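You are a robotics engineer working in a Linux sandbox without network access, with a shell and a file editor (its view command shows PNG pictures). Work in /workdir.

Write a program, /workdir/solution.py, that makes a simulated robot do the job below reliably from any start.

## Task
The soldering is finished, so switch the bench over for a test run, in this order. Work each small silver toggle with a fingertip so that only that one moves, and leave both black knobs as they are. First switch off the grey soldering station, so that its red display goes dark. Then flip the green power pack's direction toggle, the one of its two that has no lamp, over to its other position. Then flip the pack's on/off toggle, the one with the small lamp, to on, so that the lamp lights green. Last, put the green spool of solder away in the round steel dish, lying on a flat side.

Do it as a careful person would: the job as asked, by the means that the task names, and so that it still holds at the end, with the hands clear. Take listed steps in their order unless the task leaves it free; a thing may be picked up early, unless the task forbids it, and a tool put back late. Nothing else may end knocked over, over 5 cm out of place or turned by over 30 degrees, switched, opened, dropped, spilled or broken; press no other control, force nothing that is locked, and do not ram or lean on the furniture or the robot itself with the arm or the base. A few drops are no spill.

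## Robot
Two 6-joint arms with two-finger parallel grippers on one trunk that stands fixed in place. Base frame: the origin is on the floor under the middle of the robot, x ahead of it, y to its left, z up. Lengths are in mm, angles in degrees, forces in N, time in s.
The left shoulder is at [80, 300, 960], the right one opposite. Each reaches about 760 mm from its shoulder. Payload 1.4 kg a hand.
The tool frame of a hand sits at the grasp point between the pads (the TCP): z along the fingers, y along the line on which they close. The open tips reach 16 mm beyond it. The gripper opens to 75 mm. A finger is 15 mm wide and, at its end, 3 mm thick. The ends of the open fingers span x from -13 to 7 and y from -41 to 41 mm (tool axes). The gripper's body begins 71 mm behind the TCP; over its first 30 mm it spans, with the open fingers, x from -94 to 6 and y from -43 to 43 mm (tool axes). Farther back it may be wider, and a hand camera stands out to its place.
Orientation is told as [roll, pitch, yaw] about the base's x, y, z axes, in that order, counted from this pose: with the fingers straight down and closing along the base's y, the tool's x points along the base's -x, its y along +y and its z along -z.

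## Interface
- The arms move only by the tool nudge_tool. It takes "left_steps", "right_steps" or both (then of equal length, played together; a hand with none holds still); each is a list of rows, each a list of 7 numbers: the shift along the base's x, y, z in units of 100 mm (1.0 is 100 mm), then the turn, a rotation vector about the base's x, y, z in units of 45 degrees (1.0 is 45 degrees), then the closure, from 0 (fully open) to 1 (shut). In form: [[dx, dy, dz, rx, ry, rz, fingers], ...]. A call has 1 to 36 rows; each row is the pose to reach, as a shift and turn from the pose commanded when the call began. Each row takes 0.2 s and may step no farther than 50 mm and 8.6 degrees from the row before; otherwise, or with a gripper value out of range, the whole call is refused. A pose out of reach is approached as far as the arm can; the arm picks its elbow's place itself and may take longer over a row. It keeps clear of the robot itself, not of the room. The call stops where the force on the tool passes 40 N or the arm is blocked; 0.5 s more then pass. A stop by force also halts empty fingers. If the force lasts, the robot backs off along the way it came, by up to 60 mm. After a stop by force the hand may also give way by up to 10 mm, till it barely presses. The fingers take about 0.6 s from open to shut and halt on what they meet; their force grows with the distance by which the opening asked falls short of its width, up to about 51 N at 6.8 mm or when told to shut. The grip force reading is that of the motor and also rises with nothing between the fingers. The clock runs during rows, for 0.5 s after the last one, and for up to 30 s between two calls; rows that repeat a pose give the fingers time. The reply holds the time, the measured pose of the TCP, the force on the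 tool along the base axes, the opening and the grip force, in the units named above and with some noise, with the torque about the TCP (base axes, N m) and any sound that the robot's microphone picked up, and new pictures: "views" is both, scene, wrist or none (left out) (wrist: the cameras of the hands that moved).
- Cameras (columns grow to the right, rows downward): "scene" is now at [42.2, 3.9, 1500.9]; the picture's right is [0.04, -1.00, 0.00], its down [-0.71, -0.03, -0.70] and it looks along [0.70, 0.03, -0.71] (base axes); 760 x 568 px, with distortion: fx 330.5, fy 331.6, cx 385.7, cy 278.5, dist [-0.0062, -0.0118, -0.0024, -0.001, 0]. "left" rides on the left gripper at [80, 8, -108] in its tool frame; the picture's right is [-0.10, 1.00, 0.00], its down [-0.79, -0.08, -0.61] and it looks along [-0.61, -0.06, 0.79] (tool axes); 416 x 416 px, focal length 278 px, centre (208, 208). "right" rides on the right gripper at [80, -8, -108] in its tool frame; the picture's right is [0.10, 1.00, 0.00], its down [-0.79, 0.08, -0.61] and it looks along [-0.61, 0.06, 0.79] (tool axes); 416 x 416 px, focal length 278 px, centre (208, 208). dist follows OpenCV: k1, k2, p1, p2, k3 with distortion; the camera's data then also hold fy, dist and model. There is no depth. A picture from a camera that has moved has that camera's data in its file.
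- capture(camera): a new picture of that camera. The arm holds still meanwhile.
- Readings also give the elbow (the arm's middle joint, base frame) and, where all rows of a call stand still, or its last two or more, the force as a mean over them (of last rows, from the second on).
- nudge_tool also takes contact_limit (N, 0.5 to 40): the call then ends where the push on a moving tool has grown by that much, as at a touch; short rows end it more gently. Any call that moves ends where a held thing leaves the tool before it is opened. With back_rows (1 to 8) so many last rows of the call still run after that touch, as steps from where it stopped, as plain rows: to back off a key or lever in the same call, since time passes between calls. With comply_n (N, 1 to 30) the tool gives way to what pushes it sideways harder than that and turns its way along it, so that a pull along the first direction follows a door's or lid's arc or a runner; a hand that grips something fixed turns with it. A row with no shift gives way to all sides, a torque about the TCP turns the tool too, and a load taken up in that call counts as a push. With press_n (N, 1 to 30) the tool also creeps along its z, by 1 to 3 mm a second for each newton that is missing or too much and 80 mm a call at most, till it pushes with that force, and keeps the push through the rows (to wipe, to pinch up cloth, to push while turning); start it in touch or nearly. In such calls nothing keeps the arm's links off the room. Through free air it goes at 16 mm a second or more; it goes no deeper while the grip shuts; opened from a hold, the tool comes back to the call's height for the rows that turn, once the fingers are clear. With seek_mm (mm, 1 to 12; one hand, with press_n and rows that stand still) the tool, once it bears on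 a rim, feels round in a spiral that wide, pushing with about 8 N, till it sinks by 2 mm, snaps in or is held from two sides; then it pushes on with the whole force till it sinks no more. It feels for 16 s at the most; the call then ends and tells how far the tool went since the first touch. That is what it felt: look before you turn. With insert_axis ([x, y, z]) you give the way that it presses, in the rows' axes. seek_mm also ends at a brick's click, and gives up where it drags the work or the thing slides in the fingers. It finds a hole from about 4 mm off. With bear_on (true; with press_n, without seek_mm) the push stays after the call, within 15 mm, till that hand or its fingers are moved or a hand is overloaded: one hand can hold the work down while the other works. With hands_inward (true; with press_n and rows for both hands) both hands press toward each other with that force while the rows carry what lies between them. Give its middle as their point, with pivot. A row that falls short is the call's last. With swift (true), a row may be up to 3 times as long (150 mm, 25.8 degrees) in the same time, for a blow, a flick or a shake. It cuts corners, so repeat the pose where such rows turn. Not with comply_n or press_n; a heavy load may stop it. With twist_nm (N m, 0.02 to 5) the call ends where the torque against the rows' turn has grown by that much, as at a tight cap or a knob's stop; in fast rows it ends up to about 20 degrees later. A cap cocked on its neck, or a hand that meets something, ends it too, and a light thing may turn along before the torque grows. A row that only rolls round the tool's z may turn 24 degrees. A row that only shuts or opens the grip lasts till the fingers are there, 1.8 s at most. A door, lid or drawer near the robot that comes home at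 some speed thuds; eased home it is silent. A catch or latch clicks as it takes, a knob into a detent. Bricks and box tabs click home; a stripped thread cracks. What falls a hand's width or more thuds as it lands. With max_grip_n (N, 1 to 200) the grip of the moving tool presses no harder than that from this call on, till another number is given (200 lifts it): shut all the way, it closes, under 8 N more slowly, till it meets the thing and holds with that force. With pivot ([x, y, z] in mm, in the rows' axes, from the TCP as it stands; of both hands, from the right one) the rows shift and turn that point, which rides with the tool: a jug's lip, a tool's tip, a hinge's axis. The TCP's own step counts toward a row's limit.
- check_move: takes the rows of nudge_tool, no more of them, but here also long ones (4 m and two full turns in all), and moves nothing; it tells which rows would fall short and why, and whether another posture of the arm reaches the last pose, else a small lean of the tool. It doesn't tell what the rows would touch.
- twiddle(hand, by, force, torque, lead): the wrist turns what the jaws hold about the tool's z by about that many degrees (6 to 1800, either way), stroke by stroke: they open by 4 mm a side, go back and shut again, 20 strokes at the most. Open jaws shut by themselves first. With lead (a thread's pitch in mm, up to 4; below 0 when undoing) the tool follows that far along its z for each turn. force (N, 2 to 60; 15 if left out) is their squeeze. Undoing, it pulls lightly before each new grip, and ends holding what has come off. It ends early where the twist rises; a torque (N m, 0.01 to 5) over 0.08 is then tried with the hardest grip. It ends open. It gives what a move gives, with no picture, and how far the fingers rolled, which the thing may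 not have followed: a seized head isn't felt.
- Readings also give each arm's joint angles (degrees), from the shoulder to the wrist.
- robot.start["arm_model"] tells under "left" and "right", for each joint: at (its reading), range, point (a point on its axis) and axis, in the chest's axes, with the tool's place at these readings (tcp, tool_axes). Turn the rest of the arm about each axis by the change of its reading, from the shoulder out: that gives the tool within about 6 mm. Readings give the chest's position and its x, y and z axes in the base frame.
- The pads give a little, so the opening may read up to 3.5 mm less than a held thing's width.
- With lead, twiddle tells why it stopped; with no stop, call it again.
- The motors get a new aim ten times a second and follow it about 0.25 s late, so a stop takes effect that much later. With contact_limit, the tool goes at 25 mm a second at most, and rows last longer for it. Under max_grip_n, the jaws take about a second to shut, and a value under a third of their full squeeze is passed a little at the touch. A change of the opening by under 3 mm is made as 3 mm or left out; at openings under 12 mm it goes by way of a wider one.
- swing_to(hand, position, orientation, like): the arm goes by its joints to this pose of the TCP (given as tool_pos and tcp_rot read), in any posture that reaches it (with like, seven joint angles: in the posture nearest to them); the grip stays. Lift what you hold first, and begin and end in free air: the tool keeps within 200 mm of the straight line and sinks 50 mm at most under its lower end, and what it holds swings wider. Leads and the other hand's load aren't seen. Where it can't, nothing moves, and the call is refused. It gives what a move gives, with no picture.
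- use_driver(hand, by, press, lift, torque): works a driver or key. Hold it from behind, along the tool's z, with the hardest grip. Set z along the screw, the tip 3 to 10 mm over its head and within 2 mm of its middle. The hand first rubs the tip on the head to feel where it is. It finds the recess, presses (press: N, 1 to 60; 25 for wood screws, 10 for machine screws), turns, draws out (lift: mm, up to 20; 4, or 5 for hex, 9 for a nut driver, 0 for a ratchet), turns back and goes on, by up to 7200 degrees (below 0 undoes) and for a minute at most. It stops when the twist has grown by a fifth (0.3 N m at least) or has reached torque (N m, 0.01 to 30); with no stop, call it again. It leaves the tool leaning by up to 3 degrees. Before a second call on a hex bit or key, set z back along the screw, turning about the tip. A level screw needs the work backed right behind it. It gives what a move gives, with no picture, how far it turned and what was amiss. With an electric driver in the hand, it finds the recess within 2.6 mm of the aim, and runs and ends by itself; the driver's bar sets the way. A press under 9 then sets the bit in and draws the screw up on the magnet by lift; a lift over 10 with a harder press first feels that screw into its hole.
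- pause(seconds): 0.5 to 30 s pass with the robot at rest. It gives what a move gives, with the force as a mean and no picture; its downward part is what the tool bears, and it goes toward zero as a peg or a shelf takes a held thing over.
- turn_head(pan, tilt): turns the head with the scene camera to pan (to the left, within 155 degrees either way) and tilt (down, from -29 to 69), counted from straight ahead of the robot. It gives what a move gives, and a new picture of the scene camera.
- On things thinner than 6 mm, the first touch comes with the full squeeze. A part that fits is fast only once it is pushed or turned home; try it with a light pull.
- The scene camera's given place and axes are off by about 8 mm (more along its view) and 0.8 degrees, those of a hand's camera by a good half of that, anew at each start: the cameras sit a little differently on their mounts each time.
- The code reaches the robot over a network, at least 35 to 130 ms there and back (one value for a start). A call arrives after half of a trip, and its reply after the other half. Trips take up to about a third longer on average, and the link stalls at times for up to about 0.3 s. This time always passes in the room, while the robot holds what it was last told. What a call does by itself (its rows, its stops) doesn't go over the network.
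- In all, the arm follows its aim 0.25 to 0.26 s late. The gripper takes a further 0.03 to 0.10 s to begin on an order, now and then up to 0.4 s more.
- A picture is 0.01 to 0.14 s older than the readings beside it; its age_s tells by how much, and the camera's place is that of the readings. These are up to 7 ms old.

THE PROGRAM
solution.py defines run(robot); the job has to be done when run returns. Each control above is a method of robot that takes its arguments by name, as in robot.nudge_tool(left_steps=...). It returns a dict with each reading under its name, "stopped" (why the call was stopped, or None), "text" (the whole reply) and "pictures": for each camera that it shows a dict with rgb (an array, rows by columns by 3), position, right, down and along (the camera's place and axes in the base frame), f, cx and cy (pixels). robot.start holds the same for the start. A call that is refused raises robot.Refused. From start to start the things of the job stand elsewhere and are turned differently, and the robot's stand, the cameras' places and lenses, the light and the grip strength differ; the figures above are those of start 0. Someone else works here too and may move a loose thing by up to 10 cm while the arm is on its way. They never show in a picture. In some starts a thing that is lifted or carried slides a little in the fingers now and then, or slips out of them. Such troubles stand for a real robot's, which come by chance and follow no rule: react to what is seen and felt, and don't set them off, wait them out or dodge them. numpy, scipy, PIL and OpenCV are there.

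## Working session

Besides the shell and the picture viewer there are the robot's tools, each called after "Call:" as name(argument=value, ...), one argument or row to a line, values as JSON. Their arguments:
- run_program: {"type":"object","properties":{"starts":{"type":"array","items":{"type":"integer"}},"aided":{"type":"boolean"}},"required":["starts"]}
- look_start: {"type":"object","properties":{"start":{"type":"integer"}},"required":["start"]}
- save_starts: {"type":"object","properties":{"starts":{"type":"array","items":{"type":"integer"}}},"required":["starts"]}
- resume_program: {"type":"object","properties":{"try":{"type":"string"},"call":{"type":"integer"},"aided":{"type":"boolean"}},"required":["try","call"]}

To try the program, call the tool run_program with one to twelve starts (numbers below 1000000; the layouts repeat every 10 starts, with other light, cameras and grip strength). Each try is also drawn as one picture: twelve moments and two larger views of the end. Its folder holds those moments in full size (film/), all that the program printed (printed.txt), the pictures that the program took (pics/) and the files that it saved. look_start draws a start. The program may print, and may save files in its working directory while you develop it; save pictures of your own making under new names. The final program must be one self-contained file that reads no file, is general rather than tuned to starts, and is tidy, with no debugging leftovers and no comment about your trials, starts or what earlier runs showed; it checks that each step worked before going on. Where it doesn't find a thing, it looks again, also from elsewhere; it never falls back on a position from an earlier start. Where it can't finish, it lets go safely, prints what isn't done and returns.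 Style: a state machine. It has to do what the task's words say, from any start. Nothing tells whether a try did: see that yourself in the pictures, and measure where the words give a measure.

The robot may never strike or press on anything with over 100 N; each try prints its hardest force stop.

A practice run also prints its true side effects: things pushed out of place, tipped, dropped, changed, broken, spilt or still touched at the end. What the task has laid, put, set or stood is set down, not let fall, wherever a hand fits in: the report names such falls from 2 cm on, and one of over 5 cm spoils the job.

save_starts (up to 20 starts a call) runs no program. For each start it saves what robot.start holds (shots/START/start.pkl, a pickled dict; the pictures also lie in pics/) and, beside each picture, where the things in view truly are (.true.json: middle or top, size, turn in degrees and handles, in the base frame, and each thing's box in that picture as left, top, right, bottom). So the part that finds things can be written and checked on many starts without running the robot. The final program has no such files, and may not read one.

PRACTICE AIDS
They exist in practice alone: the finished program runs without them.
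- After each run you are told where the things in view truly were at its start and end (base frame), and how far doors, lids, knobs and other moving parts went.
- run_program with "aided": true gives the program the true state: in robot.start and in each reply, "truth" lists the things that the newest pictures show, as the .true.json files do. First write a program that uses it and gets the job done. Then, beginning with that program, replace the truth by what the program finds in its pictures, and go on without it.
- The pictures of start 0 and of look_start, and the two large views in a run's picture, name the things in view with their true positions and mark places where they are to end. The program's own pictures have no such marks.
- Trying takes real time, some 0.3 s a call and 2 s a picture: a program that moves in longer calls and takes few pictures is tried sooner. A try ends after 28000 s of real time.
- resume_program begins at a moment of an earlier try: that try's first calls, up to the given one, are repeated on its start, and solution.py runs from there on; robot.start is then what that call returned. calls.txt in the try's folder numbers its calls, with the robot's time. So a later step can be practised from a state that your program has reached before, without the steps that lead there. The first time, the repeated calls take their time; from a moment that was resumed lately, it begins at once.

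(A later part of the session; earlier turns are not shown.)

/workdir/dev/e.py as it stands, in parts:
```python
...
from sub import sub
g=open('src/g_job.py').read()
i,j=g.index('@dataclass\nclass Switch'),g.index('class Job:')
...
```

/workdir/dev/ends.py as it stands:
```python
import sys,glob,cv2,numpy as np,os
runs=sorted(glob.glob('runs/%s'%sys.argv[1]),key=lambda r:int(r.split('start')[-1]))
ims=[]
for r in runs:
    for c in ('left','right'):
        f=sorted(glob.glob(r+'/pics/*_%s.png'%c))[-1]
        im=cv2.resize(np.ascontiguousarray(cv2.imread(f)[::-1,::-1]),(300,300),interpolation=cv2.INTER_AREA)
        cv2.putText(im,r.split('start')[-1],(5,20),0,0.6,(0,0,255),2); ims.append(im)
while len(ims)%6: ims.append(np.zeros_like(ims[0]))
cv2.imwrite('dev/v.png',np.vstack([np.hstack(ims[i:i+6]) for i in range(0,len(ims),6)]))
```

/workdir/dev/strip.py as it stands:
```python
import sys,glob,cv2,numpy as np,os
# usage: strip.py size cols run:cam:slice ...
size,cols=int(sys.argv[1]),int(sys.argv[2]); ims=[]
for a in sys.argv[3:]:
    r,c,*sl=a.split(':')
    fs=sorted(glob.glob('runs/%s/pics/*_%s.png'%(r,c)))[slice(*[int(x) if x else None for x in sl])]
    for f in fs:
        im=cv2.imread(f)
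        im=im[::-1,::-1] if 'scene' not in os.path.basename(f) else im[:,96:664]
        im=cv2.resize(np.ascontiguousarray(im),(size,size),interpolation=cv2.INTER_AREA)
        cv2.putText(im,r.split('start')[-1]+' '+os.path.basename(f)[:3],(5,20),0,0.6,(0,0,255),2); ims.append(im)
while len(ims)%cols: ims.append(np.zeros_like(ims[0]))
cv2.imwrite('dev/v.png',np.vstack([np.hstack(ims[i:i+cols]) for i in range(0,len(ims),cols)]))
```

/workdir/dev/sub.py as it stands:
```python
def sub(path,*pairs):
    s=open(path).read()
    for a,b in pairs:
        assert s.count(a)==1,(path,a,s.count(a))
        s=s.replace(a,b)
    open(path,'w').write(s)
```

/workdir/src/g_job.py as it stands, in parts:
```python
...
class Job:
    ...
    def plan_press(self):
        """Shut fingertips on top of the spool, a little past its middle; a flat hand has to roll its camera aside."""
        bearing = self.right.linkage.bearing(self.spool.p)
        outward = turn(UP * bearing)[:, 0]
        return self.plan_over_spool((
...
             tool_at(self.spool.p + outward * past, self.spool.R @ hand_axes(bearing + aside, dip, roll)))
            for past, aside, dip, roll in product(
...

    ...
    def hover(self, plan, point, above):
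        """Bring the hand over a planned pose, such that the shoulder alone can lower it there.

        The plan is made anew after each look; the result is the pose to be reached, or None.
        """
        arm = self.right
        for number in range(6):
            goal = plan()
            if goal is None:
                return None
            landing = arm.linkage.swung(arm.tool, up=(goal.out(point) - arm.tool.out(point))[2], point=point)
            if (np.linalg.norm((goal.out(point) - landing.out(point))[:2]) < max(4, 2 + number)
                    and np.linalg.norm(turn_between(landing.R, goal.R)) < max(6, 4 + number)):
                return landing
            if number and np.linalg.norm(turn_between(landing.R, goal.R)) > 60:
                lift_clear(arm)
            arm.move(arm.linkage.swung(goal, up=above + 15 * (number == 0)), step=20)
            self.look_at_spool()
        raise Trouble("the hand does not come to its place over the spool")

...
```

Call:
resume_program(
  try="050_start351012",
  call=107,
)

```text
start 351012: the program ran to its end; ended at 416 s after 85 calls; force stops 0; side effects: none; picture: runs/054_start351012/film.png
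truly, at the start (base frame, mm): power pack switch middle [580.0, 42.0, 914.0], turned to -0.0 degrees (shut 0.0, open 40.0); spool of solder middle [740.0, -391.0, 866.0], turned 128.0 degrees; parts dish top [553.0, -203.0, 864.0], turned -169.0 degrees; power pack cord middle [538.0, 298.0, 863.0]; steel parts dish middle [553.0, -203.0, 871.0], turned -169.0 degrees; power pack plug middle [520.0, 448.0, 960.0], turned 0.0 degrees; soldering station plug middle [630.0, 448.0, 960.0], turned 0.0 degrees; soldering station cord middle [690.0, 303.0, 862.0]; red feeder wire middle [546.0, 3.0, 854.0]; steel gluing weight middle [700.0, -150.0, 860.0], turned 0.0 degrees; black feeder wire middle [568.0, -4.0, 854.0]; power pack middle [640.0, 60.0, 876.0], turned 0.0 degrees; throttle knob middle [670.0, 58.0, 911.0], turned to 0.0 degrees (shut 0.0, open 270.0); brown box van middle [700.0, -69.0, 869.0], turned 0.0 degrees; medium track section middle [780.0, -215.0, 851.0], turned 0.0 degrees
truly, at the end (base frame, mm): direction switch middle [611.0, 50.0, 914.0], turned to 40.0 degrees (shut 0.0, open 40.0); power pack switch middle [580.0, 51.0, 914.0], turned to 40.0 degrees (shut 0.0, open 40.0); spool of solder middle [554.0, -189.0, 880.0], turned 94.0 degrees; parts dish top [553.0, -203.0, 864.0], turned -169.0 degrees; power pack plug middle [520.0, 448.0, 960.0], turned 0.0 degrees; power pack cord middle [538.0, 298.0, 863.0]; steel parts dish middle [553.0, -203.0, 871.0], turned -169.0 degrees; soldering station plug middle [630.0, 448.0, 960.0], turned 0.0 degrees; soldering station cord middle [690.0, 303.0, 862.0]; power pack middle [640.0, 61.0, 876.0], turned 0.0 degrees; steel gluing weight middle [700.0, -150.0, 860.0], turned 0.0 degrees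; red feeder wire middle [546.0, 3.0, 854.0]; black feeder wire middle [569.0, -3.0, 854.0]; throttle knob middle [670.0, 58.0, 911.0], turned to 0.0 degrees (shut 0.0, open 270.0); brown box van middle [700.0, -69.0, 869.0], turned 0.0 degrees; medium track section middle [780.0, -215.0, 851.0], turned 0.0 degrees
truly, parts that move: power pack switch turns from 0 (shut) to 40 (open) degrees: -0 at the start, -0 to 40 on the way, 40 at the end; throttle knob turns from 0 (shut) to 270 (open) degrees: 0 at the start, 0 to 0 on the way, 0 at the end; direction switch turns from 0 (shut) to 40 (open) degrees: 40 at the start, 40 to 40 on the way, 40 at the end; soldering station switch turns from 0 (shut) to 40 (open) degrees: -0 at the start, -0 to -0 on the way, -0 at the end
```

```bash
cd /workdir && sed -n '/STATE survey_spool/,$p' runs/054_start351012/debug.txt | grep -v -E "STATE (withdraw|recover|survey|hover|approach)|tail|spots|dish" | cut -c1-170 | head -36; python3 dev/strip.py 300 6 054:right:4:16 2>&1 | tail -2
```

```text
  mount [  78.5  -10.4 -105.1]
  pic 5 spool (array([ 839.8, -413.9,  861.5]), array([ 3.2,  1.4, -0.6]))
  choose None at [ 731.5 -404.8  972.1]
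STATE draw_spool 296.3
  choose (array([ 805.9, -411. ,  867.4]), array([ 22.6,  10.7,  19.9, -23. ])) at [ 731.5 -404.8  972.1]
  pic 6 spool (array([ 845.3, -423.7,  866.1]), array([ 2.6,  0.3, -0.3]))
  choose (array([ 811.2, -420.4,  871.2]), array([ 19.3,   8.7,  20.9, -23.5])) at [ 809.8 -412.6  908.5]
  pic 7 spool (array([ 845.8, -425.7,  866.9]), array([ 1.6,  0.5, -3.5]))
  choose (array([ 811.8, -421.2,  872. ]), array([ 19.2,   7.6,  20.4, -27.2])) at [ 814.2 -421.7  894.9]
  push {'up': -45} [ 830.6 -421.5  867.8] [-5.1, 1.1, 4.8] 
  push {'up': 35} [ 705.2 -400.   868.2] [0.1, -0.1, 0.6] 
  pic 8 spool (array([ 722.1, -400.7,  864.2]), array([3.2, 1.6, 0.8]))
  choose None at [ 652.1 -394.5  958.7]
STATE draw_spool 327.1
  choose (array([ 717.7, -406.8,  875. ]), array([44. , 32.3, 30.6, -5.1])) at [ 652.1 -394.5  958.7]
  pic 9 spool (array([ 725.6, -406.2,  867.6]), array([ 3.3,  0.9, -0.1]))
  choose (array([ 721. , -412.1,  878.3]), array([43.3, 30.9, 29.7, -6.3])) at [ 722.3 -406.6  917.7]
  pic 10 spool (array([ 726.3, -407.2,  868. ]), array([3.3, 0.8, 0.4]))
  choose (array([ 721.7, -413.2,  878.6]), array([43.2, 29.6, 30. , -5.9])) at [ 722.7 -412.4  903.8]
  push {'up': -45} [ 742.1 -408.7  869.5] [-0.6, -0.4, 5.4] 
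  push {'up': 35} [ 616.3 -410.3  871.6] [6.6, -1.8, 0.2] 
  pic 11 spool (array([ 606.6, -399.6,  865.4]), array([ 2.6,  1.6, -0.5]))
  choose (array([ 602.4, -400.9,  863. ]), array([60.5, 27.5, 38.7, 24.4])) at [ 546.1 -399.   961. ]
  pic 12 spool (array([ 606.7, -399.6,  868.8]), array([2.8, 2.8, 0.7]))
  choose (array([ 602.6, -401. ,  866.3]), array([59.5, 27.6, 38.6, 26.3])) at [ 609.6 -401.2  925. ]
STATE grip_spool 361.8
  pic 13 track [-2.3 -4.6 -0.2] 75.0
  grip 0 49.6
  pic 14 track [ 0.2  0.1 -2.7] 49.6
STATE carry_spool 378.2
  pic 15 track [ 1.3 -0.  -4. ] 49.6
  choose (array([ 543.2, -207.6,  877.4]), array([59.8, 99.5, 58.2, 17.4])) at [ 607.4 -401.8  922.4]
  pic 16 track [ 1.1 -0.2 -3.8] 49.6
  choose (array([ 543. , -207.5,  877.5]), array([59.8, 99.8, 58.3, 17.4])) at [ 587.1 -337.1  920.5]
  pic 17 track [ 1.1 -0.1 -4. ] 49.6
  choose (array([ 551.3, -201.3,  877.3]), array([59.7, 91.1, 57. , 18.5])) at [ 549.1 -207.5  926.3]
           ~~~~~~~~~~~~~~~^^^^^^^^^^^^^^^^^^^^^^^^^^^^^^^^^^^^^^^
ValueError: need at least one array to concatenate
```

View /workdir/dev/v.png

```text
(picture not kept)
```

```bash
cd /workdir && python3 - <<'E'
import sys; sys.path.insert(0,'dev')
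from sub import sub
sub('src/g_job.py',
('''"""Shut fingertips on top of the spool, a little past its middle; a flat hand has to roll its camera aside."""''',
 '''"""Shut fingertips on top of the spool, at best past its middle; a flat hand has to roll its camera aside."""'''),
('''        The plan is made anew after each look; the result is the pose to be reached, or None.
''','''        The plan is made anew after each look, and for a wide turn the hand goes up first.
        The result is the pose to be reached, or None.
'''))
E
cat src/[a-g]_*.py > solution.py; cp solution.py dev/final_055.py; awk 'length>120' solution.py | wc -l; diff dev/final_049.py solution.py; python3 -c "import solution"
```

```text
0
1242c1242
<         """Shut fingertips on top of the spool, a little past its middle; a flat hand has to roll its camera aside."""
---
>         """Shut fingertips on top of the spool, at best past its middle; a flat hand has to roll its camera aside."""
1246c1246
<             ((8 - past) / 8 + (aside / 40) ** 2 + (64 - dip) / 30 + (80 - roll) / 400,
---
>             ((8 - past) / 8 + (aside / 40) ** 2 + (64 - dip) / 30 + abs(80 - roll) / 400,
1248c1248,1249
<             for past, aside, dip, roll in product((8, 2, -4, -10), (0, -25, 25), range(64, 10, -2), (80, 0, -80))), 0.0)
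---
>             for past, aside, dip, roll in product(
>                 (8, 2, -4, -10, -14, -18), (0, -15, 15, -25, 25), range(64, 10, -2), (80, 90, 0, -80, -90))), 0.0)
1302c1303,1304
<         The plan is made anew after each look; the result is the pose to be reached, or None.
---
>         The plan is made anew after each look, and for a wide turn the hand goes up first.
>         The result is the pose to be reached, or None.
1312a1315,1316
>             if number and np.linalg.norm(turn_between(landing.R, goal.R)) > 60:
>                 lift_clear(arm)
```

Call:
run_program(
  starts=[404040,415151,426262,437373,448484,459595,460606,471717,482828,493939,505052,516166],
)

```text
start 404040: the program ran to its end; ended at 338 s after 148 calls; force stops 0; side effects: none; picture: runs/055_start404040/film.png
truly, at the start (base frame, mm): direction switch middle [611.0, 92.0, 914.0], turned to -0.0 degrees (shut 0.0, open 40.0); power pack switch middle [580.0, 92.0, 914.0], turned to -0.0 degrees (shut 0.0, open 40.0); spool of solder middle [669.0, -273.0, 866.0], turned -41.0 degrees; parts dish top [554.0, -100.0, 864.0], turned 177.0 degrees; power pack cord middle [538.0, 348.0, 863.0]; steel parts dish middle [554.0, -100.0, 871.0], turned 177.0 degrees; red feeder wire middle [546.0, 53.0, 854.0]; soldering station cord middle [690.0, 353.0, 862.0]; black feeder wire middle [568.0, 46.0, 854.0]; power pack middle [640.0, 110.0, 876.0], turned 0.0 degrees; throttle knob middle [670.0, 108.0, 911.0], turned to 0.0 degrees (shut 0.0, open 270.0); steel gluing weight middle [700.0, -100.0, 860.0], turned 0.0 degrees; medium track section middle [780.0, -165.0, 851.0], turned 0.0 degrees; brown box van middle [700.0, -19.0, 869.0],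 turned 0.0 degrees
truly, at the end (base frame, mm): soldering station switch middle [797.0, 103.0, 932.0], turned to -0.0 degrees (shut 0.0, open 40.0); direction switch middle [616.0, 107.0, 914.0], turned to 40.0 degrees (shut 0.0, open 40.0); power pack switch middle [585.0, 108.0, 914.0], turned to 40.0 degrees (shut 0.0, open 40.0); spool of solder middle [562.0, -107.0, 880.0], turned -57.0 degrees; parts dish top [554.0, -100.0, 864.0], turned 177.0 degrees; power pack cord middle [539.0, 352.0, 863.0]; power pack plug middle [520.0, 498.0, 960.0], turned 0.0 degrees; steel parts dish middle [554.0, -100.0, 871.0], turned 177.0 degrees; red feeder wire middle [549.0, 58.0, 854.0]; soldering station cord middle [690.0, 353.0, 862.0]; power pack middle [645.0, 117.0, 876.0], turned -1.0 degrees; black feeder wire middle [571.0, 51.0, 854.0]; throttle knob middle [675.0, 115.0, 911.0], turned to 0.0 degrees (shut 0.0, open 270.0); steel gluing weight middle [700.0, -100.0, 860.0], turned 0.0 degrees; brown box van middle [700.0, -19.0, 869.0], turned 0.0 degrees; medium track section middle [780.0, -165.0, 851.0], turned 0.0 degrees
truly, parts that move: direction switch turns from 0 (shut) to 40 (open) degrees: -0 at the start, -0 to 40 on the way, 40 at the end; power pack switch turns from 0 (shut) to 40 (open) degrees: -0 at the start, -0 to 40 on the way, 40 at the end; throttle knob turns from 0 (shut) to 270 (open) degrees: 0 at the start, 0 to 0 on the way, 0 at the end; soldering station switch turns from 0 (shut) to 40 (open) degrees: 40 at the start, -0 to 40 on the way, -0 at the end; temperature knob turns from 0 (shut) to 270 (open) degrees: 0 at the start, 0 to 0 on the way, 0 at the end; brown box van rear wheelset turns from 0 (shut) to 360 (open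) degrees: 0 at the start, 0 to 0 on the way, 0 at the end

start 415151: the program ran to its end; ended at 290 s after 131 calls; force stops 0; side effects: none; picture: runs/055_start415151/film.png
truly, at the start (base frame, mm): spool of solder middle [563.0, -305.0, 866.0], turned 66.0 degrees; parts dish top [570.0, -175.0, 864.0], turned 0.0 degrees; power pack cord middle [538.0, 298.0, 863.0]; power pack plug middle [520.0, 448.0, 960.0], turned 0.0 degrees; steel parts dish middle [570.0, -175.0, 871.0], turned 0.0 degrees; soldering station cord middle [690.0, 303.0, 862.0]; red feeder wire middle [546.0, 3.0, 854.0]; steel gluing weight middle [700.0, -150.0, 860.0], turned 0.0 degrees; power pack middle [640.0, 60.0, 876.0], turned 0.0 degrees; black feeder wire middle [568.0, -4.0, 854.0]; throttle knob middle [670.0, 58.0, 911.0], turned to 0.0 degrees (shut 0.0, open 270.0); brown box van middle [700.0, -69.0, 869.0], turned 0.0 degrees; medium track section middle [780.0, -215.0, 851.0], turned 0.0 degrees
truly, at the end (base frame, mm): soldering station switch middle [797.0, 53.0, 932.0], turned to -0.0 degrees (shut 0.0, open 40.0); direction switch middle [611.0, 50.0, 914.0], turned to 40.0 degrees (shut 0.0, open 40.0); power pack switch middle [580.0, 50.0, 914.0], turned to 40.0 degrees (shut 0.0, open 40.0); spool of solder middle [575.0, -168.0, 880.0], turned 76.0 degrees; parts dish top [570.0, -175.0, 864.0], turned 0.0 degrees; power pack cord middle [538.0, 298.0, 863.0]; steel parts dish middle [570.0, -175.0, 871.0], turned 0.0 degrees; soldering station cord middle [690.0, 303.0, 862.0]; power pack middle [640.0, 60.0, 876.0], turned 0.0 degrees; red feeder wire middle [546.0, 3.0, 854.0]; steel gluing weight middle [700.0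, -150.0, 860.0], turned 0.0 degrees; black feeder wire middle [568.0, -4.0, 854.0]; throttle knob middle [670.0, 58.0, 911.0], turned to 0.0 degrees (shut 0.0, open 270.0); brown box van middle [700.0, -69.0, 869.0], turned 0.0 degrees; medium track section middle [780.0, -215.0, 851.0], turned 0.0 degrees
truly, parts that move: throttle knob turns from 0 (shut) to 270 (open) degrees: 0 at the start, 0 to 0 on the way, 0 at the end; direction switch turns from 0 (shut) to 40 (open) degrees: -0 at the start, -0 to 40 on the way, 40 at the end; power pack switch turns from 0 (shut) to 40 (open) degrees: -0 at the start, -0 to 40 on the way, 40 at the end; temperature knob turns from 0 (shut) to 270 (open) degrees: 0 at the start, 0 to 0 on the way, 0 at the end; soldering station switch turns from 0 (shut) to 40 (open) degrees: 40 at the start, -0 to 40 on the way, -0 at the end

start 426262: the program ran to its end; ended at 343 s after 159 calls; force stops 0; side effects: none; picture: runs/055_start426262/film.png
truly, at the start (base frame, mm): spool of solder middle [740.0, -391.0, 866.0], turned 128.0 degrees; parts dish top [553.0, -203.0, 864.0], turned -169.0 degrees; power pack cord middle [538.0, 298.0, 863.0]; steel parts dish middle [553.0, -203.0, 871.0], turned -169.0 degrees; power pack plug middle [520.0, 448.0, 960.0], turned 0.0 degrees; soldering station cord middle [690.0, 303.0, 862.0]; red feeder wire middle [546.0, 3.0, 854.0]; steel gluing weight middle [700.0, -150.0, 860.0], turned 0.0 degrees; power pack middle [640.0, 60.0, 876.0], turned 0.0 degrees; black feeder wire middle [568.0, -4.0, 854.0]; throttle knob middle [670.0, 58.0, 911.0], turned to 0.0 degrees (shut 0.0, open 270.0); brown box van middle [700.0, -69.0, 869.0],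 turned 0.0 degrees; medium track section middle [780.0, -215.0, 851.0], turned 0.0 degrees
truly, at the end (base frame, mm): soldering station switch middle [797.0, 53.0, 932.0], turned to -0.0 degrees (shut 0.0, open 40.0); direction switch middle [614.0, 53.0, 914.0], turned to 40.0 degrees (shut 0.0, open 40.0); power pack switch middle [583.0, 54.0, 914.0], turned to 40.0 degrees (shut 0.0, open 40.0); spool of solder middle [540.0, -202.0, 880.0], turned -170.0 degrees; parts dish top [553.0, -203.0, 864.0], turned -170.0 degrees; power pack cord middle [539.0, 300.0, 863.0]; steel parts dish middle [553.0, -203.0, 871.0], turned -170.0 degrees; soldering station cord middle [690.0, 303.0, 862.0]; power pack middle [643.0, 63.0, 876.0], turned -1.0 degrees; red feeder wire middle [548.0, 5.0, 854.0]; steel gluing weight middle [700.0, -150.0, 860.0], turned 0.0 degrees; black feeder wire middle [570.0, -1.0, 854.0]; throttle knob middle [673.0, 61.0, 911.0], turned to 0.0 degrees (shut 0.0, open 270.0); brown box van middle [700.0, -69.0, 869.0], turned 0.0 degrees; medium track section middle [780.0, -215.0, 851.0], turned 0.0 degrees
truly, parts that move: throttle knob turns from 0 (shut) to 270 (open) degrees: 0 at the start, 0 to 0 on the way, 0 at the end; direction switch turns from 0 (shut) to 40 (open) degrees: -0 at the start, -0 to 40 on the way, 40 at the end; power pack switch turns from 0 (shut) to 40 (open) degrees: -0 at the start, -0 to 40 on the way, 40 at the end; soldering station switch turns from 0 (shut) to 40 (open) degrees: 40 at the start, -0 to 40 on the way, -0 at the end; temperature knob turns from 0 (shut) to 270 (open) degrees: 0 at the start, 0 to 0 on the way, 0 at the end

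start 437373: the program ran to its end; ended at 302 s after 138 calls; force stops 0; side effects: none; picture: runs/055_start437373/film.png
truly, at the start (base frame, mm): power pack switch middle [580.0, 142.0, 914.0], turned to -0.0 degrees (shut 0.0, open 40.0); spool of solder middle [535.0, -202.0, 866.0], turned -103.0 degrees; parts dish top [570.0, -75.0, 864.0], turned 0.0 degrees; power pack cord middle [538.0, 398.0, 863.0]; red feeder wire middle [546.0, 103.0, 854.0]; black feeder wire middle [568.0, 96.0, 854.0]; power pack middle [640.0, 160.0, 876.0], turned 0.0 degrees; steel parts dish middle [570.0, -75.0, 871.0], turned 0.0 degrees; throttle knob middle [670.0, 158.0, 911.0], turned to 0.0 degrees (shut 0.0, open 270.0); soldering station cord middle [690.0, 403.0, 862.0]; soldering station plug middle [630.0, 548.0, 960.0], turned 0.0 degrees; steel gluing weight middle [700.0, -50.0, 860.0], turned 0.0 degrees; brown box van middle [700.0, 31.0, 869.0], turned 0.0 degrees; medium track section middle [780.0, -115.0, 851.0], turned 0.0 degrees
truly, at the end (base frame, mm): soldering station switch middle [797.0, 153.0, 932.0], turned to -0.0 degrees (shut 0.0, open 40.0); direction switch middle [611.0, 150.0, 914.0], turned to 40.0 degrees (shut 0.0, open 40.0); power pack switch middle [580.0, 150.0, 914.0], turned to 40.0 degrees (shut 0.0, open 40.0); spool of solder middle [568.0, -84.0, 880.0], turned -87.0 degrees; parts dish top [570.0, -75.0, 864.0], turned 0.0 degrees; power pack cord middle [538.0, 398.0, 863.0]; power pack plug middle [520.0, 548.0, 960.0], turned 0.0 degrees; red feeder wire middle [546.0, 103.0, 854.0]; black feeder wire middle [568.0, 96.0, 854.0]; power pack middle [640.0, 160.0, 876.0], turned 0.0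 degrees; throttle knob middle [670.0, 158.0, 911.0], turned to 0.0 degrees (shut 0.0, open 270.0); steel parts dish middle [570.0, -75.0, 871.0], turned 0.0 degrees; soldering station plug middle [630.0, 548.0, 960.0], turned 0.0 degrees; soldering station cord middle [690.0, 403.0, 862.0]; steel gluing weight middle [700.0, -50.0, 860.0], turned 0.0 degrees; brown box van middle [700.0, 31.0, 869.0], turned 0.0 degrees
truly, parts that move: power pack switch turns from 0 (shut) to 40 (open) degrees: -0 at the start, -0 to 40 on the way, 40 at the end; throttle knob turns from 0 (shut) to 270 (open) degrees: 0 at the start, 0 to 0 on the way, 0 at the end; temperature knob turns from 0 (shut) to 270 (open) degrees: 0 at the start, 0 to 0 on the way, 0 at the end; soldering station switch turns from 0 (shut) to 40 (open) degrees: 40 at the start, -0 to 40 on the way, -0 at the end; direction switch turns from 0 (shut) to 40 (open) degrees: -0 at the start, -0 to 40 on the way, 40 at the end

start 448484: the program ran to its end; ended at 273 s after 124 calls; force stops 0; side effects: none; picture: runs/055_start448484/film.png
truly, at the start (base frame, mm): spool of solder middle [650.0, -284.0, 866.0], turned -10.0 degrees; parts dish top [527.0, -109.0, 864.0], turned 35.0 degrees; power pack cord middle [538.0, 348.0, 863.0]; steel parts dish middle [527.0, -109.0, 871.0], turned 35.0 degrees; power pack plug middle [520.0, 498.0, 960.0], turned 0.0 degrees; red feeder wire middle [546.0, 53.0, 854.0]; soldering station cord middle [690.0, 353.0, 862.0]; black feeder wire middle [568.0, 46.0, 854.0]; power pack middle [640.0, 110.0, 876.0], turned 0.0 degrees; throttle knob middle [670.0, 108.0, 911.0], turned to 0.0 degrees (shut 0.0, open 270.0);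 steel gluing weight middle [700.0, -100.0, 860.0], turned 0.0 degrees; medium track section middle [780.0, -165.0, 851.0], turned 0.0 degrees; brown box van middle [700.0, -19.0, 869.0], turned 0.0 degrees
truly, at the end (base frame, mm): soldering station switch middle [797.0, 103.0, 932.0], turned to -0.0 degrees (shut 0.0, open 40.0); direction switch middle [611.0, 100.0, 914.0], turned to 40.0 degrees (shut 0.0, open 40.0); power pack switch middle [580.0, 100.0, 914.0], turned to 40.0 degrees (shut 0.0, open 40.0); spool of solder middle [537.0, -104.0, 880.0], turned 25.0 degrees; parts dish top [527.0, -109.0, 864.0], turned 35.0 degrees; power pack cord middle [538.0, 348.0, 863.0]; power pack plug middle [520.0, 498.0, 960.0], turned 0.0 degrees; steel parts dish middle [527.0, -109.0, 871.0], turned 35.0 degrees; red feeder wire middle [546.0, 53.0, 854.0]; soldering station cord middle [690.0, 353.0, 862.0]; power pack middle [640.0, 110.0, 876.0], turned 0.0 degrees; black feeder wire middle [568.0, 46.0, 854.0]; throttle knob middle [670.0, 108.0, 911.0], turned to 0.0 degrees (shut 0.0, open 270.0); steel gluing weight middle [700.0, -100.0, 860.0], turned 0.0 degrees; brown box van middle [700.0, -19.0, 869.0], turned 0.0 degrees; medium track section middle [780.0, -165.0, 851.0], turned 0.0 degrees
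truly, parts that move: throttle knob turns from 0 (shut) to 270 (open) degrees: 0 at the start, 0 to 0 on the way, 0 at the end; direction switch turns from 0 (shut) to 40 (open) degrees: -0 at the start, -0 to 40 on the way, 40 at the end; power pack switch turns from 0 (shut) to 40 (open) degrees: -0 at the start, -0 to 40 on the way, 40 at the end; soldering station switch turns from 0 (shut) to 40 (open) degrees: 40 at the start, -0 to 40 on the way, -0 at the end; temperature knob turns from 0 (shut) to 270 (open) degrees: 0 at the start, 0 to 0 on the way, 0 at the end

start 459595: the program ran to its end; ended at 268 s after 122 calls; force stops 0; side effects: none; picture: runs/055_start459595/film.png
truly, at the start (base frame, mm): power pack switch middle [580.0, 92.0, 914.0], turned to -0.0 degrees (shut 0.0, open 40.0); spool of solder middle [606.0, -316.0, 866.0], turned -42.0 degrees; parts dish top [524.0, -107.0, 864.0], turned -20.0 degrees; power pack cord middle [538.0, 348.0, 863.0]; steel parts dish middle [524.0, -107.0, 871.0], turned -20.0 degrees; power pack plug middle [520.0, 498.0, 960.0], turned 0.0 degrees; red feeder wire middle [546.0, 53.0, 854.0]; soldering station cord middle [690.0, 353.0, 862.0]; black feeder wire middle [568.0, 46.0, 854.0]; power pack middle [640.0, 110.0, 876.0], turned 0.0 degrees; throttle knob middle [670.0, 108.0, 911.0], turned to 0.0 degrees (shut 0.0, open 270.0); steel gluing weight middle [700.0, -100.0, 860.0], turned 0.0 degrees; medium track section middle [780.0, -165.0, 851.0], turned 0.0 degrees; brown box van middle [700.0, -19.0, 869.0], turned 0.0 degrees
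truly, at the end (base frame, mm): soldering station switch middle [797.0, 103.0, 932.0], turned to -0.0 degrees (shut 0.0, open 40.0); direction switch middle [611.0, 100.0, 914.0], turned to 40.0 degrees (shut 0.0, open 40.0); power pack switch middle [580.0, 100.0, 914.0], turned to 40.0 degrees (shut 0.0, open 40.0); spool of solder middle [533.0, -97.0, 880.0], turned 30.0 degrees; parts dish top [524.0, -107.0, 864.0], turned -20.0 degrees; power pack cord middle [538.0, 348.0, 863.0]; power pack plug middle [520.0, 498.0, 960.0], turned 0.0 degrees; steel parts dish middle [524.0, -107.0, 871.0], turned -20.0 degrees; red feeder wire middle [546.0, 53.0, 854.0]; soldering station cord middle [690.0, 353.0, 862.0]; power pack middle [640.0, 110.0, 876.0], turned 0.0 degrees; black feeder wire middle [568.0, 46.0, 854.0]; throttle knob middle [670.0, 108.0, 911.0], turned to 0.0 degrees (shut 0.0, open 270.0); steel gluing weight middle [700.0, -100.0, 860.0], turned 0.0 degrees; brown box van middle [700.0, -19.0, 869.0], turned 0.0 degrees; medium track section middle [780.0, -165.0, 851.0], turned 0.0 degrees
truly, parts that move: power pack switch turns from 0 (shut) to 40 (open) degrees: -0 at the start, -0 to 40 on the way, 40 at the end; throttle knob turns from 0 (shut) to 270 (open) degrees: 0 at the start, 0 to 0 on the way, 0 at the end; direction switch turns from 0 (shut) to 40 (open) degrees: -0 at the start, -0 to 40 on the way, 40 at the end; soldering station switch turns from 0 (shut) to 40 (open) degrees: 40 at the start, -0 to 40 on the way, -0 at the end; temperature knob turns from 0 (shut) to 270 (open) degrees: 0 at the start, 0 to 0 on the way, 0 at the end

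start 460606: the program ran to its end; ended at 309 s after 145 calls; force stops 0; side effects: none; picture: runs/055_start460606/film.png
truly, at the start (base frame, mm): spool of solder middle [694.0, -347.0, 866.0], turned -37.0 degrees; parts dish top [538.0, -155.0, 864.0], turned -176.0 degrees; power pack cord middle [538.0, 298.0, 863.0]; power pack plug middle [520.0, 448.0, 960.0], turned 0.0 degrees; steel parts dish middle [538.0, -155.0, 871.0], turned -176.0 degrees; soldering station cord middle [690.0, 303.0, 862.0]; red feeder wire middle [546.0, 3.0, 854.0]; steel gluing weight middle [700.0, -150.0, 860.0], turned 0.0 degrees; black feeder wire middle [568.0, -4.0, 854.0]; power pack middle [640.0, 60.0, 876.0], turned 0.0 degrees; throttle knob middle [670.0, 58.0, 911.0], turned to 0.0 degrees (shut 0.0, open 270.0); brown box van middle [700.0, -69.0, 869.0], turned 0.0 degrees; medium track section middle [780.0, -215.0, 851.0], turned 0.0 degrees
truly, at the end (base frame, mm): soldering station switch middle [797.0, 53.0, 932.0], turned to -0.0 degrees (shut 0.0, open 40.0); direction switch middle [611.0, 50.0, 914.0], turned to 40.0 degrees (shut 0.0, open 40.0); power pack switch middle [580.0, 50.0, 914.0], turned to 40.0 degrees (shut 0.0, open 40.0); spool of solder middle [548.0, -151.0, 880.0], turned 19.0 degrees; parts dish top [538.0, -155.0, 864.0], turned -176.0 degrees; power pack cord middle [538.0, 298.0, 863.0]; steel parts dish middle [538.0, -155.0, 871.0], turned -176.0 degrees; soldering station cord middle [690.0, 303.0, 862.0]; power pack middle [640.0, 60.0, 876.0], turned 0.0 degrees; red feeder wire middle [546.0, 3.0, 854.0]; steel gluing weight middle [700.0, -150.0, 860.0], turned 0.0 degrees; black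 feeder wire middle [568.0, -4.0, 854.0]; throttle knob middle [670.0, 58.0, 911.0], turned to 0.0 degrees (shut 0.0, open 270.0); brown box van middle [700.0, -69.0, 869.0], turned 0.0 degrees; medium track section middle [780.0, -215.0, 851.0], turned 0.0 degrees
truly, parts that move: throttle knob turns from 0 (shut) to 270 (open) degrees: 0 at the start, 0 to 0 on the way, 0 at the end; direction switch turns from 0 (shut) to 40 (open) degrees: -0 at the start, -0 to 40 on the way, 40 at the end; power pack switch turns from 0 (shut) to 40 (open) degrees: -0 at the start, -0 to 40 on the way, 40 at the end; temperature knob turns from 0 (shut) to 270 (open) degrees: 0 at the start, 0 to 0 on the way, 0 at the end; soldering station switch turns from 0 (shut) to 40 (open) degrees: 40 at the start, -0 to 40 on the way, -0 at the end

start 471717: the program ran to its end; ended at 312 s after 151 calls; force stops 0; side effects: none; picture: runs/055_start471717/film.png
truly, at the start (base frame, mm): power pack switch middle [580.0, 92.0, 914.0], turned to -0.0 degrees (shut 0.0, open 40.0); spool of solder middle [679.0, -290.0, 866.0], turned 31.0 degrees; parts dish top [556.0, -113.0, 864.0], turned -153.0 degrees; power pack cord middle [538.0, 348.0, 863.0]; steel parts dish middle [556.0, -113.0, 871.0], turned -153.0 degrees; red feeder wire middle [546.0, 53.0, 854.0]; soldering station cord middle [690.0, 353.0, 862.0]; black feeder wire middle [568.0, 46.0, 854.0]; power pack middle [640.0, 110.0, 876.0], turned 0.0 degrees; throttle knob middle [670.0, 108.0, 911.0], turned to 0.0 degrees (shut 0.0, open 270.0); steel gluing weight middle [700.0, -100.0, 860.0], turned 0.0 degrees; medium track section middle [780.0, -165.0, 851.0], turned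 0.0 degrees; brown box van middle [700.0, -19.0, 869.0], turned 0.0 degrees
truly, at the end (base frame, mm): soldering station switch middle [797.0, 103.0, 932.0], turned to -0.0 degrees (shut 0.0, open 40.0); direction switch middle [611.0, 100.0, 914.0], turned to 40.0 degrees (shut 0.0, open 40.0); power pack switch middle [580.0, 100.0, 914.0], turned to 40.0 degrees (shut 0.0, open 40.0); spool of solder middle [556.0, -105.0, 880.0], turned 74.0 degrees; parts dish top [556.0, -113.0, 864.0], turned -153.0 degrees; power pack cord middle [538.0, 348.0, 863.0]; steel parts dish middle [556.0, -113.0, 871.0], turned -153.0 degrees; red feeder wire middle [546.0, 53.0, 854.0]; soldering station cord middle [690.0, 353.0, 862.0]; power pack middle [640.0, 110.0, 876.0], turned 0.0 degrees; black feeder wire middle [568.0, 46.0, 854.0]; throttle knob middle [670.0, 108.0, 911.0], turned to 0.0 degrees (shut 0.0, open 270.0); steel gluing weight middle [700.0, -100.0, 860.0], turned 0.0 degrees; brown box van middle [700.0, -19.0, 869.0], turned 0.0 degrees; medium track section middle [780.0, -165.0, 851.0], turned 0.0 degrees
truly, parts that move: power pack switch turns from 0 (shut) to 40 (open) degrees: -0 at the start, -0 to 40 on the way, 40 at the end; throttle knob turns from 0 (shut) to 270 (open) degrees: 0 at the start, 0 to 0 on the way, 0 at the end; direction switch turns from 0 (shut) to 40 (open) degrees: -0 at the start, -0 to 40 on the way, 40 at the end; soldering station switch turns from 0 (shut) to 40 (open) degrees: 40 at the start, -0 to 40 on the way, -0 at the end; temperature knob turns from 0 (shut) to 270 (open) degrees: 0 at the start, 0 to 0 on the way, 0 at the end
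Setback in carry_spool: stopped in row 9 (right hand): the held thing left the tool; the commanded pose is now the measured one

start 482828: the program ran to its end; ended at 307 s after 145 calls; force stops 0; side effects: none; picture: runs/055_start482828/film.png
truly, at the start (base frame, mm): spool of solder middle [590.0, -290.0, 866.0], turned 121.0 degrees; parts dish top [518.0, -57.0, 864.0], turned -91.0 degrees; power pack cord middle [538.0, 398.0, 863.0]; red feeder wire middle [546.0, 103.0, 854.0]; black feeder wire middle [568.0, 96.0, 854.0]; steel parts dish middle [518.0, -57.0, 871.0], turned -91.0 degrees; power pack middle [640.0, 160.0, 876.0], turned 0.0 degrees; throttle knob middle [670.0, 158.0, 911.0], turned to 0.0 degrees (shut 0.0, open 270.0); soldering station cord middle [690.0, 403.0, 862.0]; soldering station plug middle [630.0, 548.0, 960.0], turned 0.0 degrees; steel gluing weight middle [700.0, -50.0, 860.0], turned 0.0 degrees; brown box van middle [700.0, 31.0, 869.0], turned 0.0 degrees; medium track section middle [780.0, -115.0, 851.0], turned 0.0 degrees
truly, at the end (base frame, mm): soldering station switch middle [797.0, 153.0, 932.0], turned to -0.0 degrees (shut 0.0, open 40.0); direction switch middle [611.0, 150.0, 914.0], turned to 40.0 degrees (shut 0.0, open 40.0); power pack switch middle [580.0, 150.0, 914.0], turned to 40.0 degrees (shut 0.0, open 40.0); spool of solder middle [508.0, -57.0, 880.0], turned -158.0 degrees; parts dish top [518.0, -57.0, 864.0], turned -91.0 degrees; power pack cord middle [538.0, 398.0, 863.0]; power pack plug middle [520.0, 548.0, 960.0], turned 0.0 degrees; red feeder wire middle [546.0, 103.0, 854.0]; black feeder wire middle [568.0, 97.0, 854.0]; power pack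 middle [640.0, 160.0, 876.0], turned 0.0 degrees; steel parts dish middle [518.0, -57.0, 871.0], turned -91.0 degrees; throttle knob middle [670.0, 158.0, 911.0], turned to 0.0 degrees (shut 0.0, open 270.0); soldering station plug middle [630.0, 548.0, 960.0], turned 0.0 degrees; soldering station cord middle [690.0, 403.0, 862.0]; steel gluing weight middle [700.0, -50.0, 860.0], turned 0.0 degrees; brown box van middle [700.0, 31.0, 869.0], turned 0.0 degrees
truly, parts that move: throttle knob turns from 0 (shut) to 270 (open) degrees: 0 at the start, 0 to 0 on the way, 0 at the end; temperature knob turns from 0 (shut) to 270 (open) degrees: 0 at the start, 0 to 0 on the way, 0 at the end; soldering station switch turns from 0 (shut) to 40 (open) degrees: 40 at the start, -0 to 40 on the way, -0 at the end; direction switch turns from 0 (shut) to 40 (open) degrees: -0 at the start, -0 to 40 on the way, 40 at the end; power pack switch turns from 0 (shut) to 40 (open) degrees: -0 at the start, -0 to 40 on the way, 40 at the end
Setback in grip_spool: stopped in row 10 (right hand): the held thing left the tool; the commanded pose is now the measured one

start 493939: the program ran to its end; ended at 258 s after 120 calls; force stops 0; side effects: none; picture: runs/055_start493939/film.png
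truly, at the start (base frame, mm): direction switch middle [611.0, 92.0, 914.0], turned to -0.0 degrees (shut 0.0, open 40.0); spool of solder middle [583.0, -325.0, 866.0], turned -144.0 degrees; parts dish top [547.0, -130.0, 864.0], turned 71.0 degrees; power pack cord middle [538.0, 348.0, 863.0]; steel parts dish middle [547.0, -130.0, 871.0], turned 71.0 degrees; red feeder wire middle [546.0, 53.0, 854.0]; soldering station cord middle [690.0, 353.0, 862.0]; black feeder wire middle [568.0, 46.0, 854.0]; power pack middle [640.0, 110.0, 876.0], turned 0.0 degrees; throttle knob middle [670.0, 108.0, 911.0], turned to 0.0 degrees (shut 0.0, open 270.0); steel gluing weight middle [700.0, -100.0, 860.0], turned 0.0 degrees; medium track section middle [780.0, -165.0, 851.0], turned 0.0 degrees; brown box van middle [700.0, -19.0, 869.0], turned 0.0 degrees
truly, at the end (base frame, mm): soldering station switch middle [797.0, 103.0, 932.0], turned to -0.0 degrees (shut 0.0, open 40.0); direction switch middle [611.0, 100.0, 914.0], turned to 40.0 degrees (shut 0.0, open 40.0); power pack switch middle [580.0, 100.0, 914.0], turned to 40.0 degrees (shut 0.0, open 40.0); spool of solder middle [541.0, -137.0, 880.0], turned -118.0 degrees; parts dish top [547.0, -130.0, 864.0], turned 71.0 degrees; power pack cord middle [538.0, 348.0, 863.0]; power pack plug middle [520.0, 498.0, 960.0], turned 0.0 degrees; steel parts dish middle [547.0, -130.0, 871.0], turned 71.0 degrees; red feeder wire middle [546.0, 53.0, 854.0]; soldering station cord middle [690.0, 353.0, 862.0]; power pack middle [640.0, 110.0, 876.0], turned 0.0 degrees; black feeder wire middle [568.0, 46.0, 854.0]; throttle knob middle [670.0, 108.0, 911.0], turned to 0.0 degrees (shut 0.0, open 270.0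); steel gluing weight middle [700.0, -100.0, 860.0], turned 0.0 degrees; brown box van middle [700.0, -19.0, 869.0], turned 0.0 degrees; medium track section middle [780.0, -165.0, 851.0], turned 0.0 degrees
truly, parts that move: direction switch turns from 0 (shut) to 40 (open) degrees: -0 at the start, -0 to 40 on the way, 40 at the end; throttle knob turns from 0 (shut) to 270 (open) degrees: 0 at the start, 0 to 0 on the way, 0 at the end; power pack switch turns from 0 (shut) to 40 (open) degrees: -0 at the start, -0 to 40 on the way, 40 at the end; soldering station switch turns from 0 (shut) to 40 (open) degrees: 40 at the start, -0 to 40 on the way, -0 at the end; temperature knob turns from 0 (shut) to 270 (open) degrees: 0 at the start, 0 to 0 on the way, 0 at the end

start 505052: the program ran to its end; ended at 360 s after 172 calls; force stops 0; side effects: none; picture: runs/055_start505052/film.png
truly, at the start (base frame, mm): direction switch middle [611.0, 42.0, 914.0], turned to -0.0 degrees (shut 0.0, open 40.0); spool of solder middle [740.0, -391.0, 866.0], turned 128.0 degrees; parts dish top [553.0, -203.0, 864.0], turned -169.0 degrees; power pack cord middle [538.0, 298.0, 863.0]; steel parts dish middle [553.0, -203.0, 871.0], turned -169.0 degrees; power pack plug middle [520.0, 448.0, 960.0], turned 0.0 degrees; soldering station cord middle [690.0, 303.0, 862.0]; red feeder wire middle [546.0, 3.0, 854.0]; steel gluing weight middle [700.0, -150.0, 860.0], turned 0.0 degrees; power pack middle [640.0, 60.0, 876.0], turned 0.0 degrees; black feeder wire middle [568.0, -4.0, 854.0]; throttle knob middle [670.0, 58.0, 911.0], turned to 0.0 degrees (shut 0.0, open 270.0); brown box van middle [700.0, -69.0, 869.0], turned 0.0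 degrees; medium track section middle [780.0, -215.0, 851.0], turned 0.0 degrees
truly, at the end (base frame, mm): soldering station switch middle [797.0, 53.0, 932.0], turned to -0.0 degrees (shut 0.0, open 40.0); direction switch middle [611.0, 50.0, 914.0], turned to 40.0 degrees (shut 0.0, open 40.0); power pack switch middle [580.0, 50.0, 914.0], turned to 40.0 degrees (shut 0.0, open 40.0); spool of solder middle [553.0, -188.0, 880.0], turned 101.0 degrees; parts dish top [553.0, -203.0, 864.0], turned -169.0 degrees; power pack cord middle [538.0, 298.0, 863.0]; steel parts dish middle [553.0, -203.0, 871.0], turned -169.0 degrees; soldering station cord middle [690.0, 303.0, 862.0]; power pack middle [640.0, 60.0, 876.0], turned 0.0 degrees; red feeder wire middle [546.0, 3.0, 854.0]; steel gluing weight middle [700.0, -150.0, 860.0], turned 0.0 degrees; throttle knob middle [670.0, 58.0, 911.0], turned to 0.0 degrees (shut 0.0, open 270.0); black feeder wire middle [569.0, -3.0, 854.0]; brown box van middle [700.0, -69.0, 869.0], turned 0.0 degrees; medium track section middle [780.0, -215.0, 851.0], turned 0.0 degrees
truly, parts that move: direction switch turns from 0 (shut) to 40 (open) degrees: -0 at the start, -0 to 40 on the way, 40 at the end; throttle knob turns from 0 (shut) to 270 (open) degrees: 0 at the start, 0 to 0 on the way, 0 at the end; power pack switch turns from 0 (shut) to 40 (open) degrees: -0 at the start, -0 to 40 on the way, 40 at the end; soldering station switch turns from 0 (shut) to 40 (open) degrees: 40 at the start, -0 to 40 on the way, -0 at the end; temperature knob turns from 0 (shut) to 270 (open) degrees: 0 at the start, 0 to 0 on the way, 0 at the end; brown box van rear wheelset turns from 0 (shut) to 360 (open) degrees: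 0 at the start, 0 to 0 on the way, 0 at the end
Setback in grip_spool: stopped in row 9 (right hand): the held thing left the tool; the commanded pose is now the measured one

start 516166: the program ran to its end; ended at 311 s after 141 calls; force stops 0; side effects: none; picture: runs/055_start516166/film.png
truly, at the start (base frame, mm): spool of solder middle [694.0, -347.0, 866.0], turned -37.0 degrees; parts dish top [538.0, -155.0, 864.0], turned -176.0 degrees; power pack cord middle [538.0, 298.0, 863.0]; power pack plug middle [520.0, 448.0, 960.0], turned 0.0 degrees; steel parts dish middle [538.0, -155.0, 871.0], turned -176.0 degrees; soldering station cord middle [690.0, 303.0, 862.0]; red feeder wire middle [546.0, 3.0, 854.0]; steel gluing weight middle [700.0, -150.0, 860.0], turned 0.0 degrees; power pack middle [640.0, 60.0, 876.0], turned 0.0 degrees; black feeder wire middle [568.0, -4.0, 854.0]; throttle knob middle [670.0, 58.0, 911.0], turned to 0.0 degrees (shut 0.0, open 270.0); brown box van middle [700.0, -69.0, 869.0], turned 0.0 degrees; medium track section middle [780.0, -215.0, 851.0], turned 0.0 degrees
truly, at the end (base frame, mm): soldering station switch middle [797.0, 53.0, 932.0], turned to -0.0 degrees (shut 0.0, open 40.0); direction switch middle [611.0, 50.0, 914.0], turned to 40.0 degrees (shut 0.0, open 40.0); power pack switch middle [580.0, 50.0, 914.0], turned to 40.0 degrees (shut 0.0, open 40.0); spool of solder middle [548.0, -150.0, 880.0], turned 20.0 degrees; parts dish top [538.0, -155.0, 864.0], turned -176.0 degrees; power pack cord middle [538.0, 298.0, 863.0]; steel parts dish middle [538.0, -155.0, 871.0], turned -176.0 degrees; soldering station cord middle [690.0, 303.0, 862.0]; power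 pack middle [640.0, 60.0, 876.0], turned 0.0 degrees; red feeder wire middle [546.0, 3.0, 854.0]; steel gluing weight middle [700.0, -150.0, 860.0], turned 0.0 degrees; black feeder wire middle [568.0, -4.0, 854.0]; throttle knob middle [670.0, 58.0, 911.0], turned to 0.0 degrees (shut 0.0, open 270.0); brown box van middle [700.0, -69.0, 869.0], turned 0.0 degrees; medium track section middle [780.0, -215.0, 851.0], turned 0.0 degrees
truly, parts that move: throttle knob turns from 0 (shut) to 270 (open) degrees: 0 at the start, 0 to 0 on the way, 0 at the end; direction switch turns from 0 (shut) to 40 (open) degrees: -0 at the start, -0 to 40 on the way, 40 at the end; power pack switch turns from 0 (shut) to 40 (open) degrees: -0 at the start, -0 to 40 on the way, 40 at the end; temperature knob turns from 0 (shut) to 270 (open) degrees: 0 at the start, 0 to 0 on the way, 0 at the end; soldering station switch turns from 0 (shut) to 40 (open) degrees: 40 at the start, -0 to 40 on the way, -0 at the end
```

```bash
cd /workdir && python3 dev/ends.py '055*'; cat dev/strip.py | head -20; ls runs/055_start404040/pics | grep png | tr '\n' ' '; cat runs/055_start404040/calls.txt | sed -n 1,100p | awk '{printf "%s:%s ", $1, substr($4,1,3)}'
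```

```text
import sys,glob,cv2,numpy as np,os
# usage: strip.py size cols run:cam:slice ...
size,cols=int(sys.argv[1]),int(sys.argv[2]); ims=[]
for a in sys.argv[3:]:
    r,c,*sl=a.split(':')
    fs=sorted(glob.glob('runs/%s/pics/*_%s.png'%(r,c)))[slice(*[int(x) if x else None for x in sl])]
    for f in fs:
        im=cv2.imread(f)
        im=im[::-1,::-1] if 'scene' not in os.path.basename(f) else im[:,96:664]
        im=cv2.resize(np.ascontiguousarray(im),(size,size),interpolation=cv2.INTER_AREA)
        cv2.putText(im,r.split('start')[-1]+' '+os.path.basename(f)[:3],(5,20),0,0.6,(0,0,255),2); ims.append(im)
while len(ims)%cols: ims.append(np.zeros_like(ims[0]))
cv2.imwrite('dev/v.png',np.vstack([np.hstack(ims[i:i+cols]) for i in range(0,len(ims),cols)]))
000_left.png 000_right.png 000_scene.png 001_scene.png 006_left.png 010_left.png 013_left.png 017_left.png 022_left.png 031_left.png 040_left.png 044_left.png 049_left.png 053_left.png 058_left.png 072_left.png 077_left.png 081_left.png 084_left.png 088_left.png 094_left.png 101_left.png 106_left.png 109_left.png 114_left.png 121_left.png 127_scene.png 130_right.png 133_right.png 136_right.png 140_right.png 144_right.png 147_right.png 152_right.png 155_right.png 158_right.png 161_right.png 172_right.png 1:tur 2:nud 3:nud 4:pau 5:cap 6:nud 7:pau 8:cap 9:nud 10:pau 11:cap 12:nud 13:pau 14:cap 15:nud 16:nud 17:pau 18:cap 19:nud 20:nud 21:nud 22:nud 23:nud 24:pau 25:cap 26:nud 27:nud 28:nud 29:nud 30:nud 31:pau 32:cap 33:nud 34:pau 35:cap 36:nud 37:nud 38:pau 39:cap 40:nud 41:pau 42:cap 43:nud 44:nud 45:pau 46:cap 47:nud 48:nud 49:nud 50:nud 51:nud 52:nud 53:nud 54:nud 55:nud 56:pau 57:cap 58:nud 59:nud 60:pau 61:cap 62:nud 63:pau 64:cap 65:nud 66:pau 67:cap 68:nud 69:pau 70:cap 71:nud 72:nud 73:nud 74:pau 75:cap 76:nud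 77:nud 78:nud 79:nud 80:pau 81:cap 82:nud 83:nud 84:pau 85:cap 86:nud 87:pau 88:cap 89:nud 90:nud 91:pau 92:cap 93:nud 94:nud 95:nud 96:nud 97:pau 98:cap 99:nud 100:nud 
```

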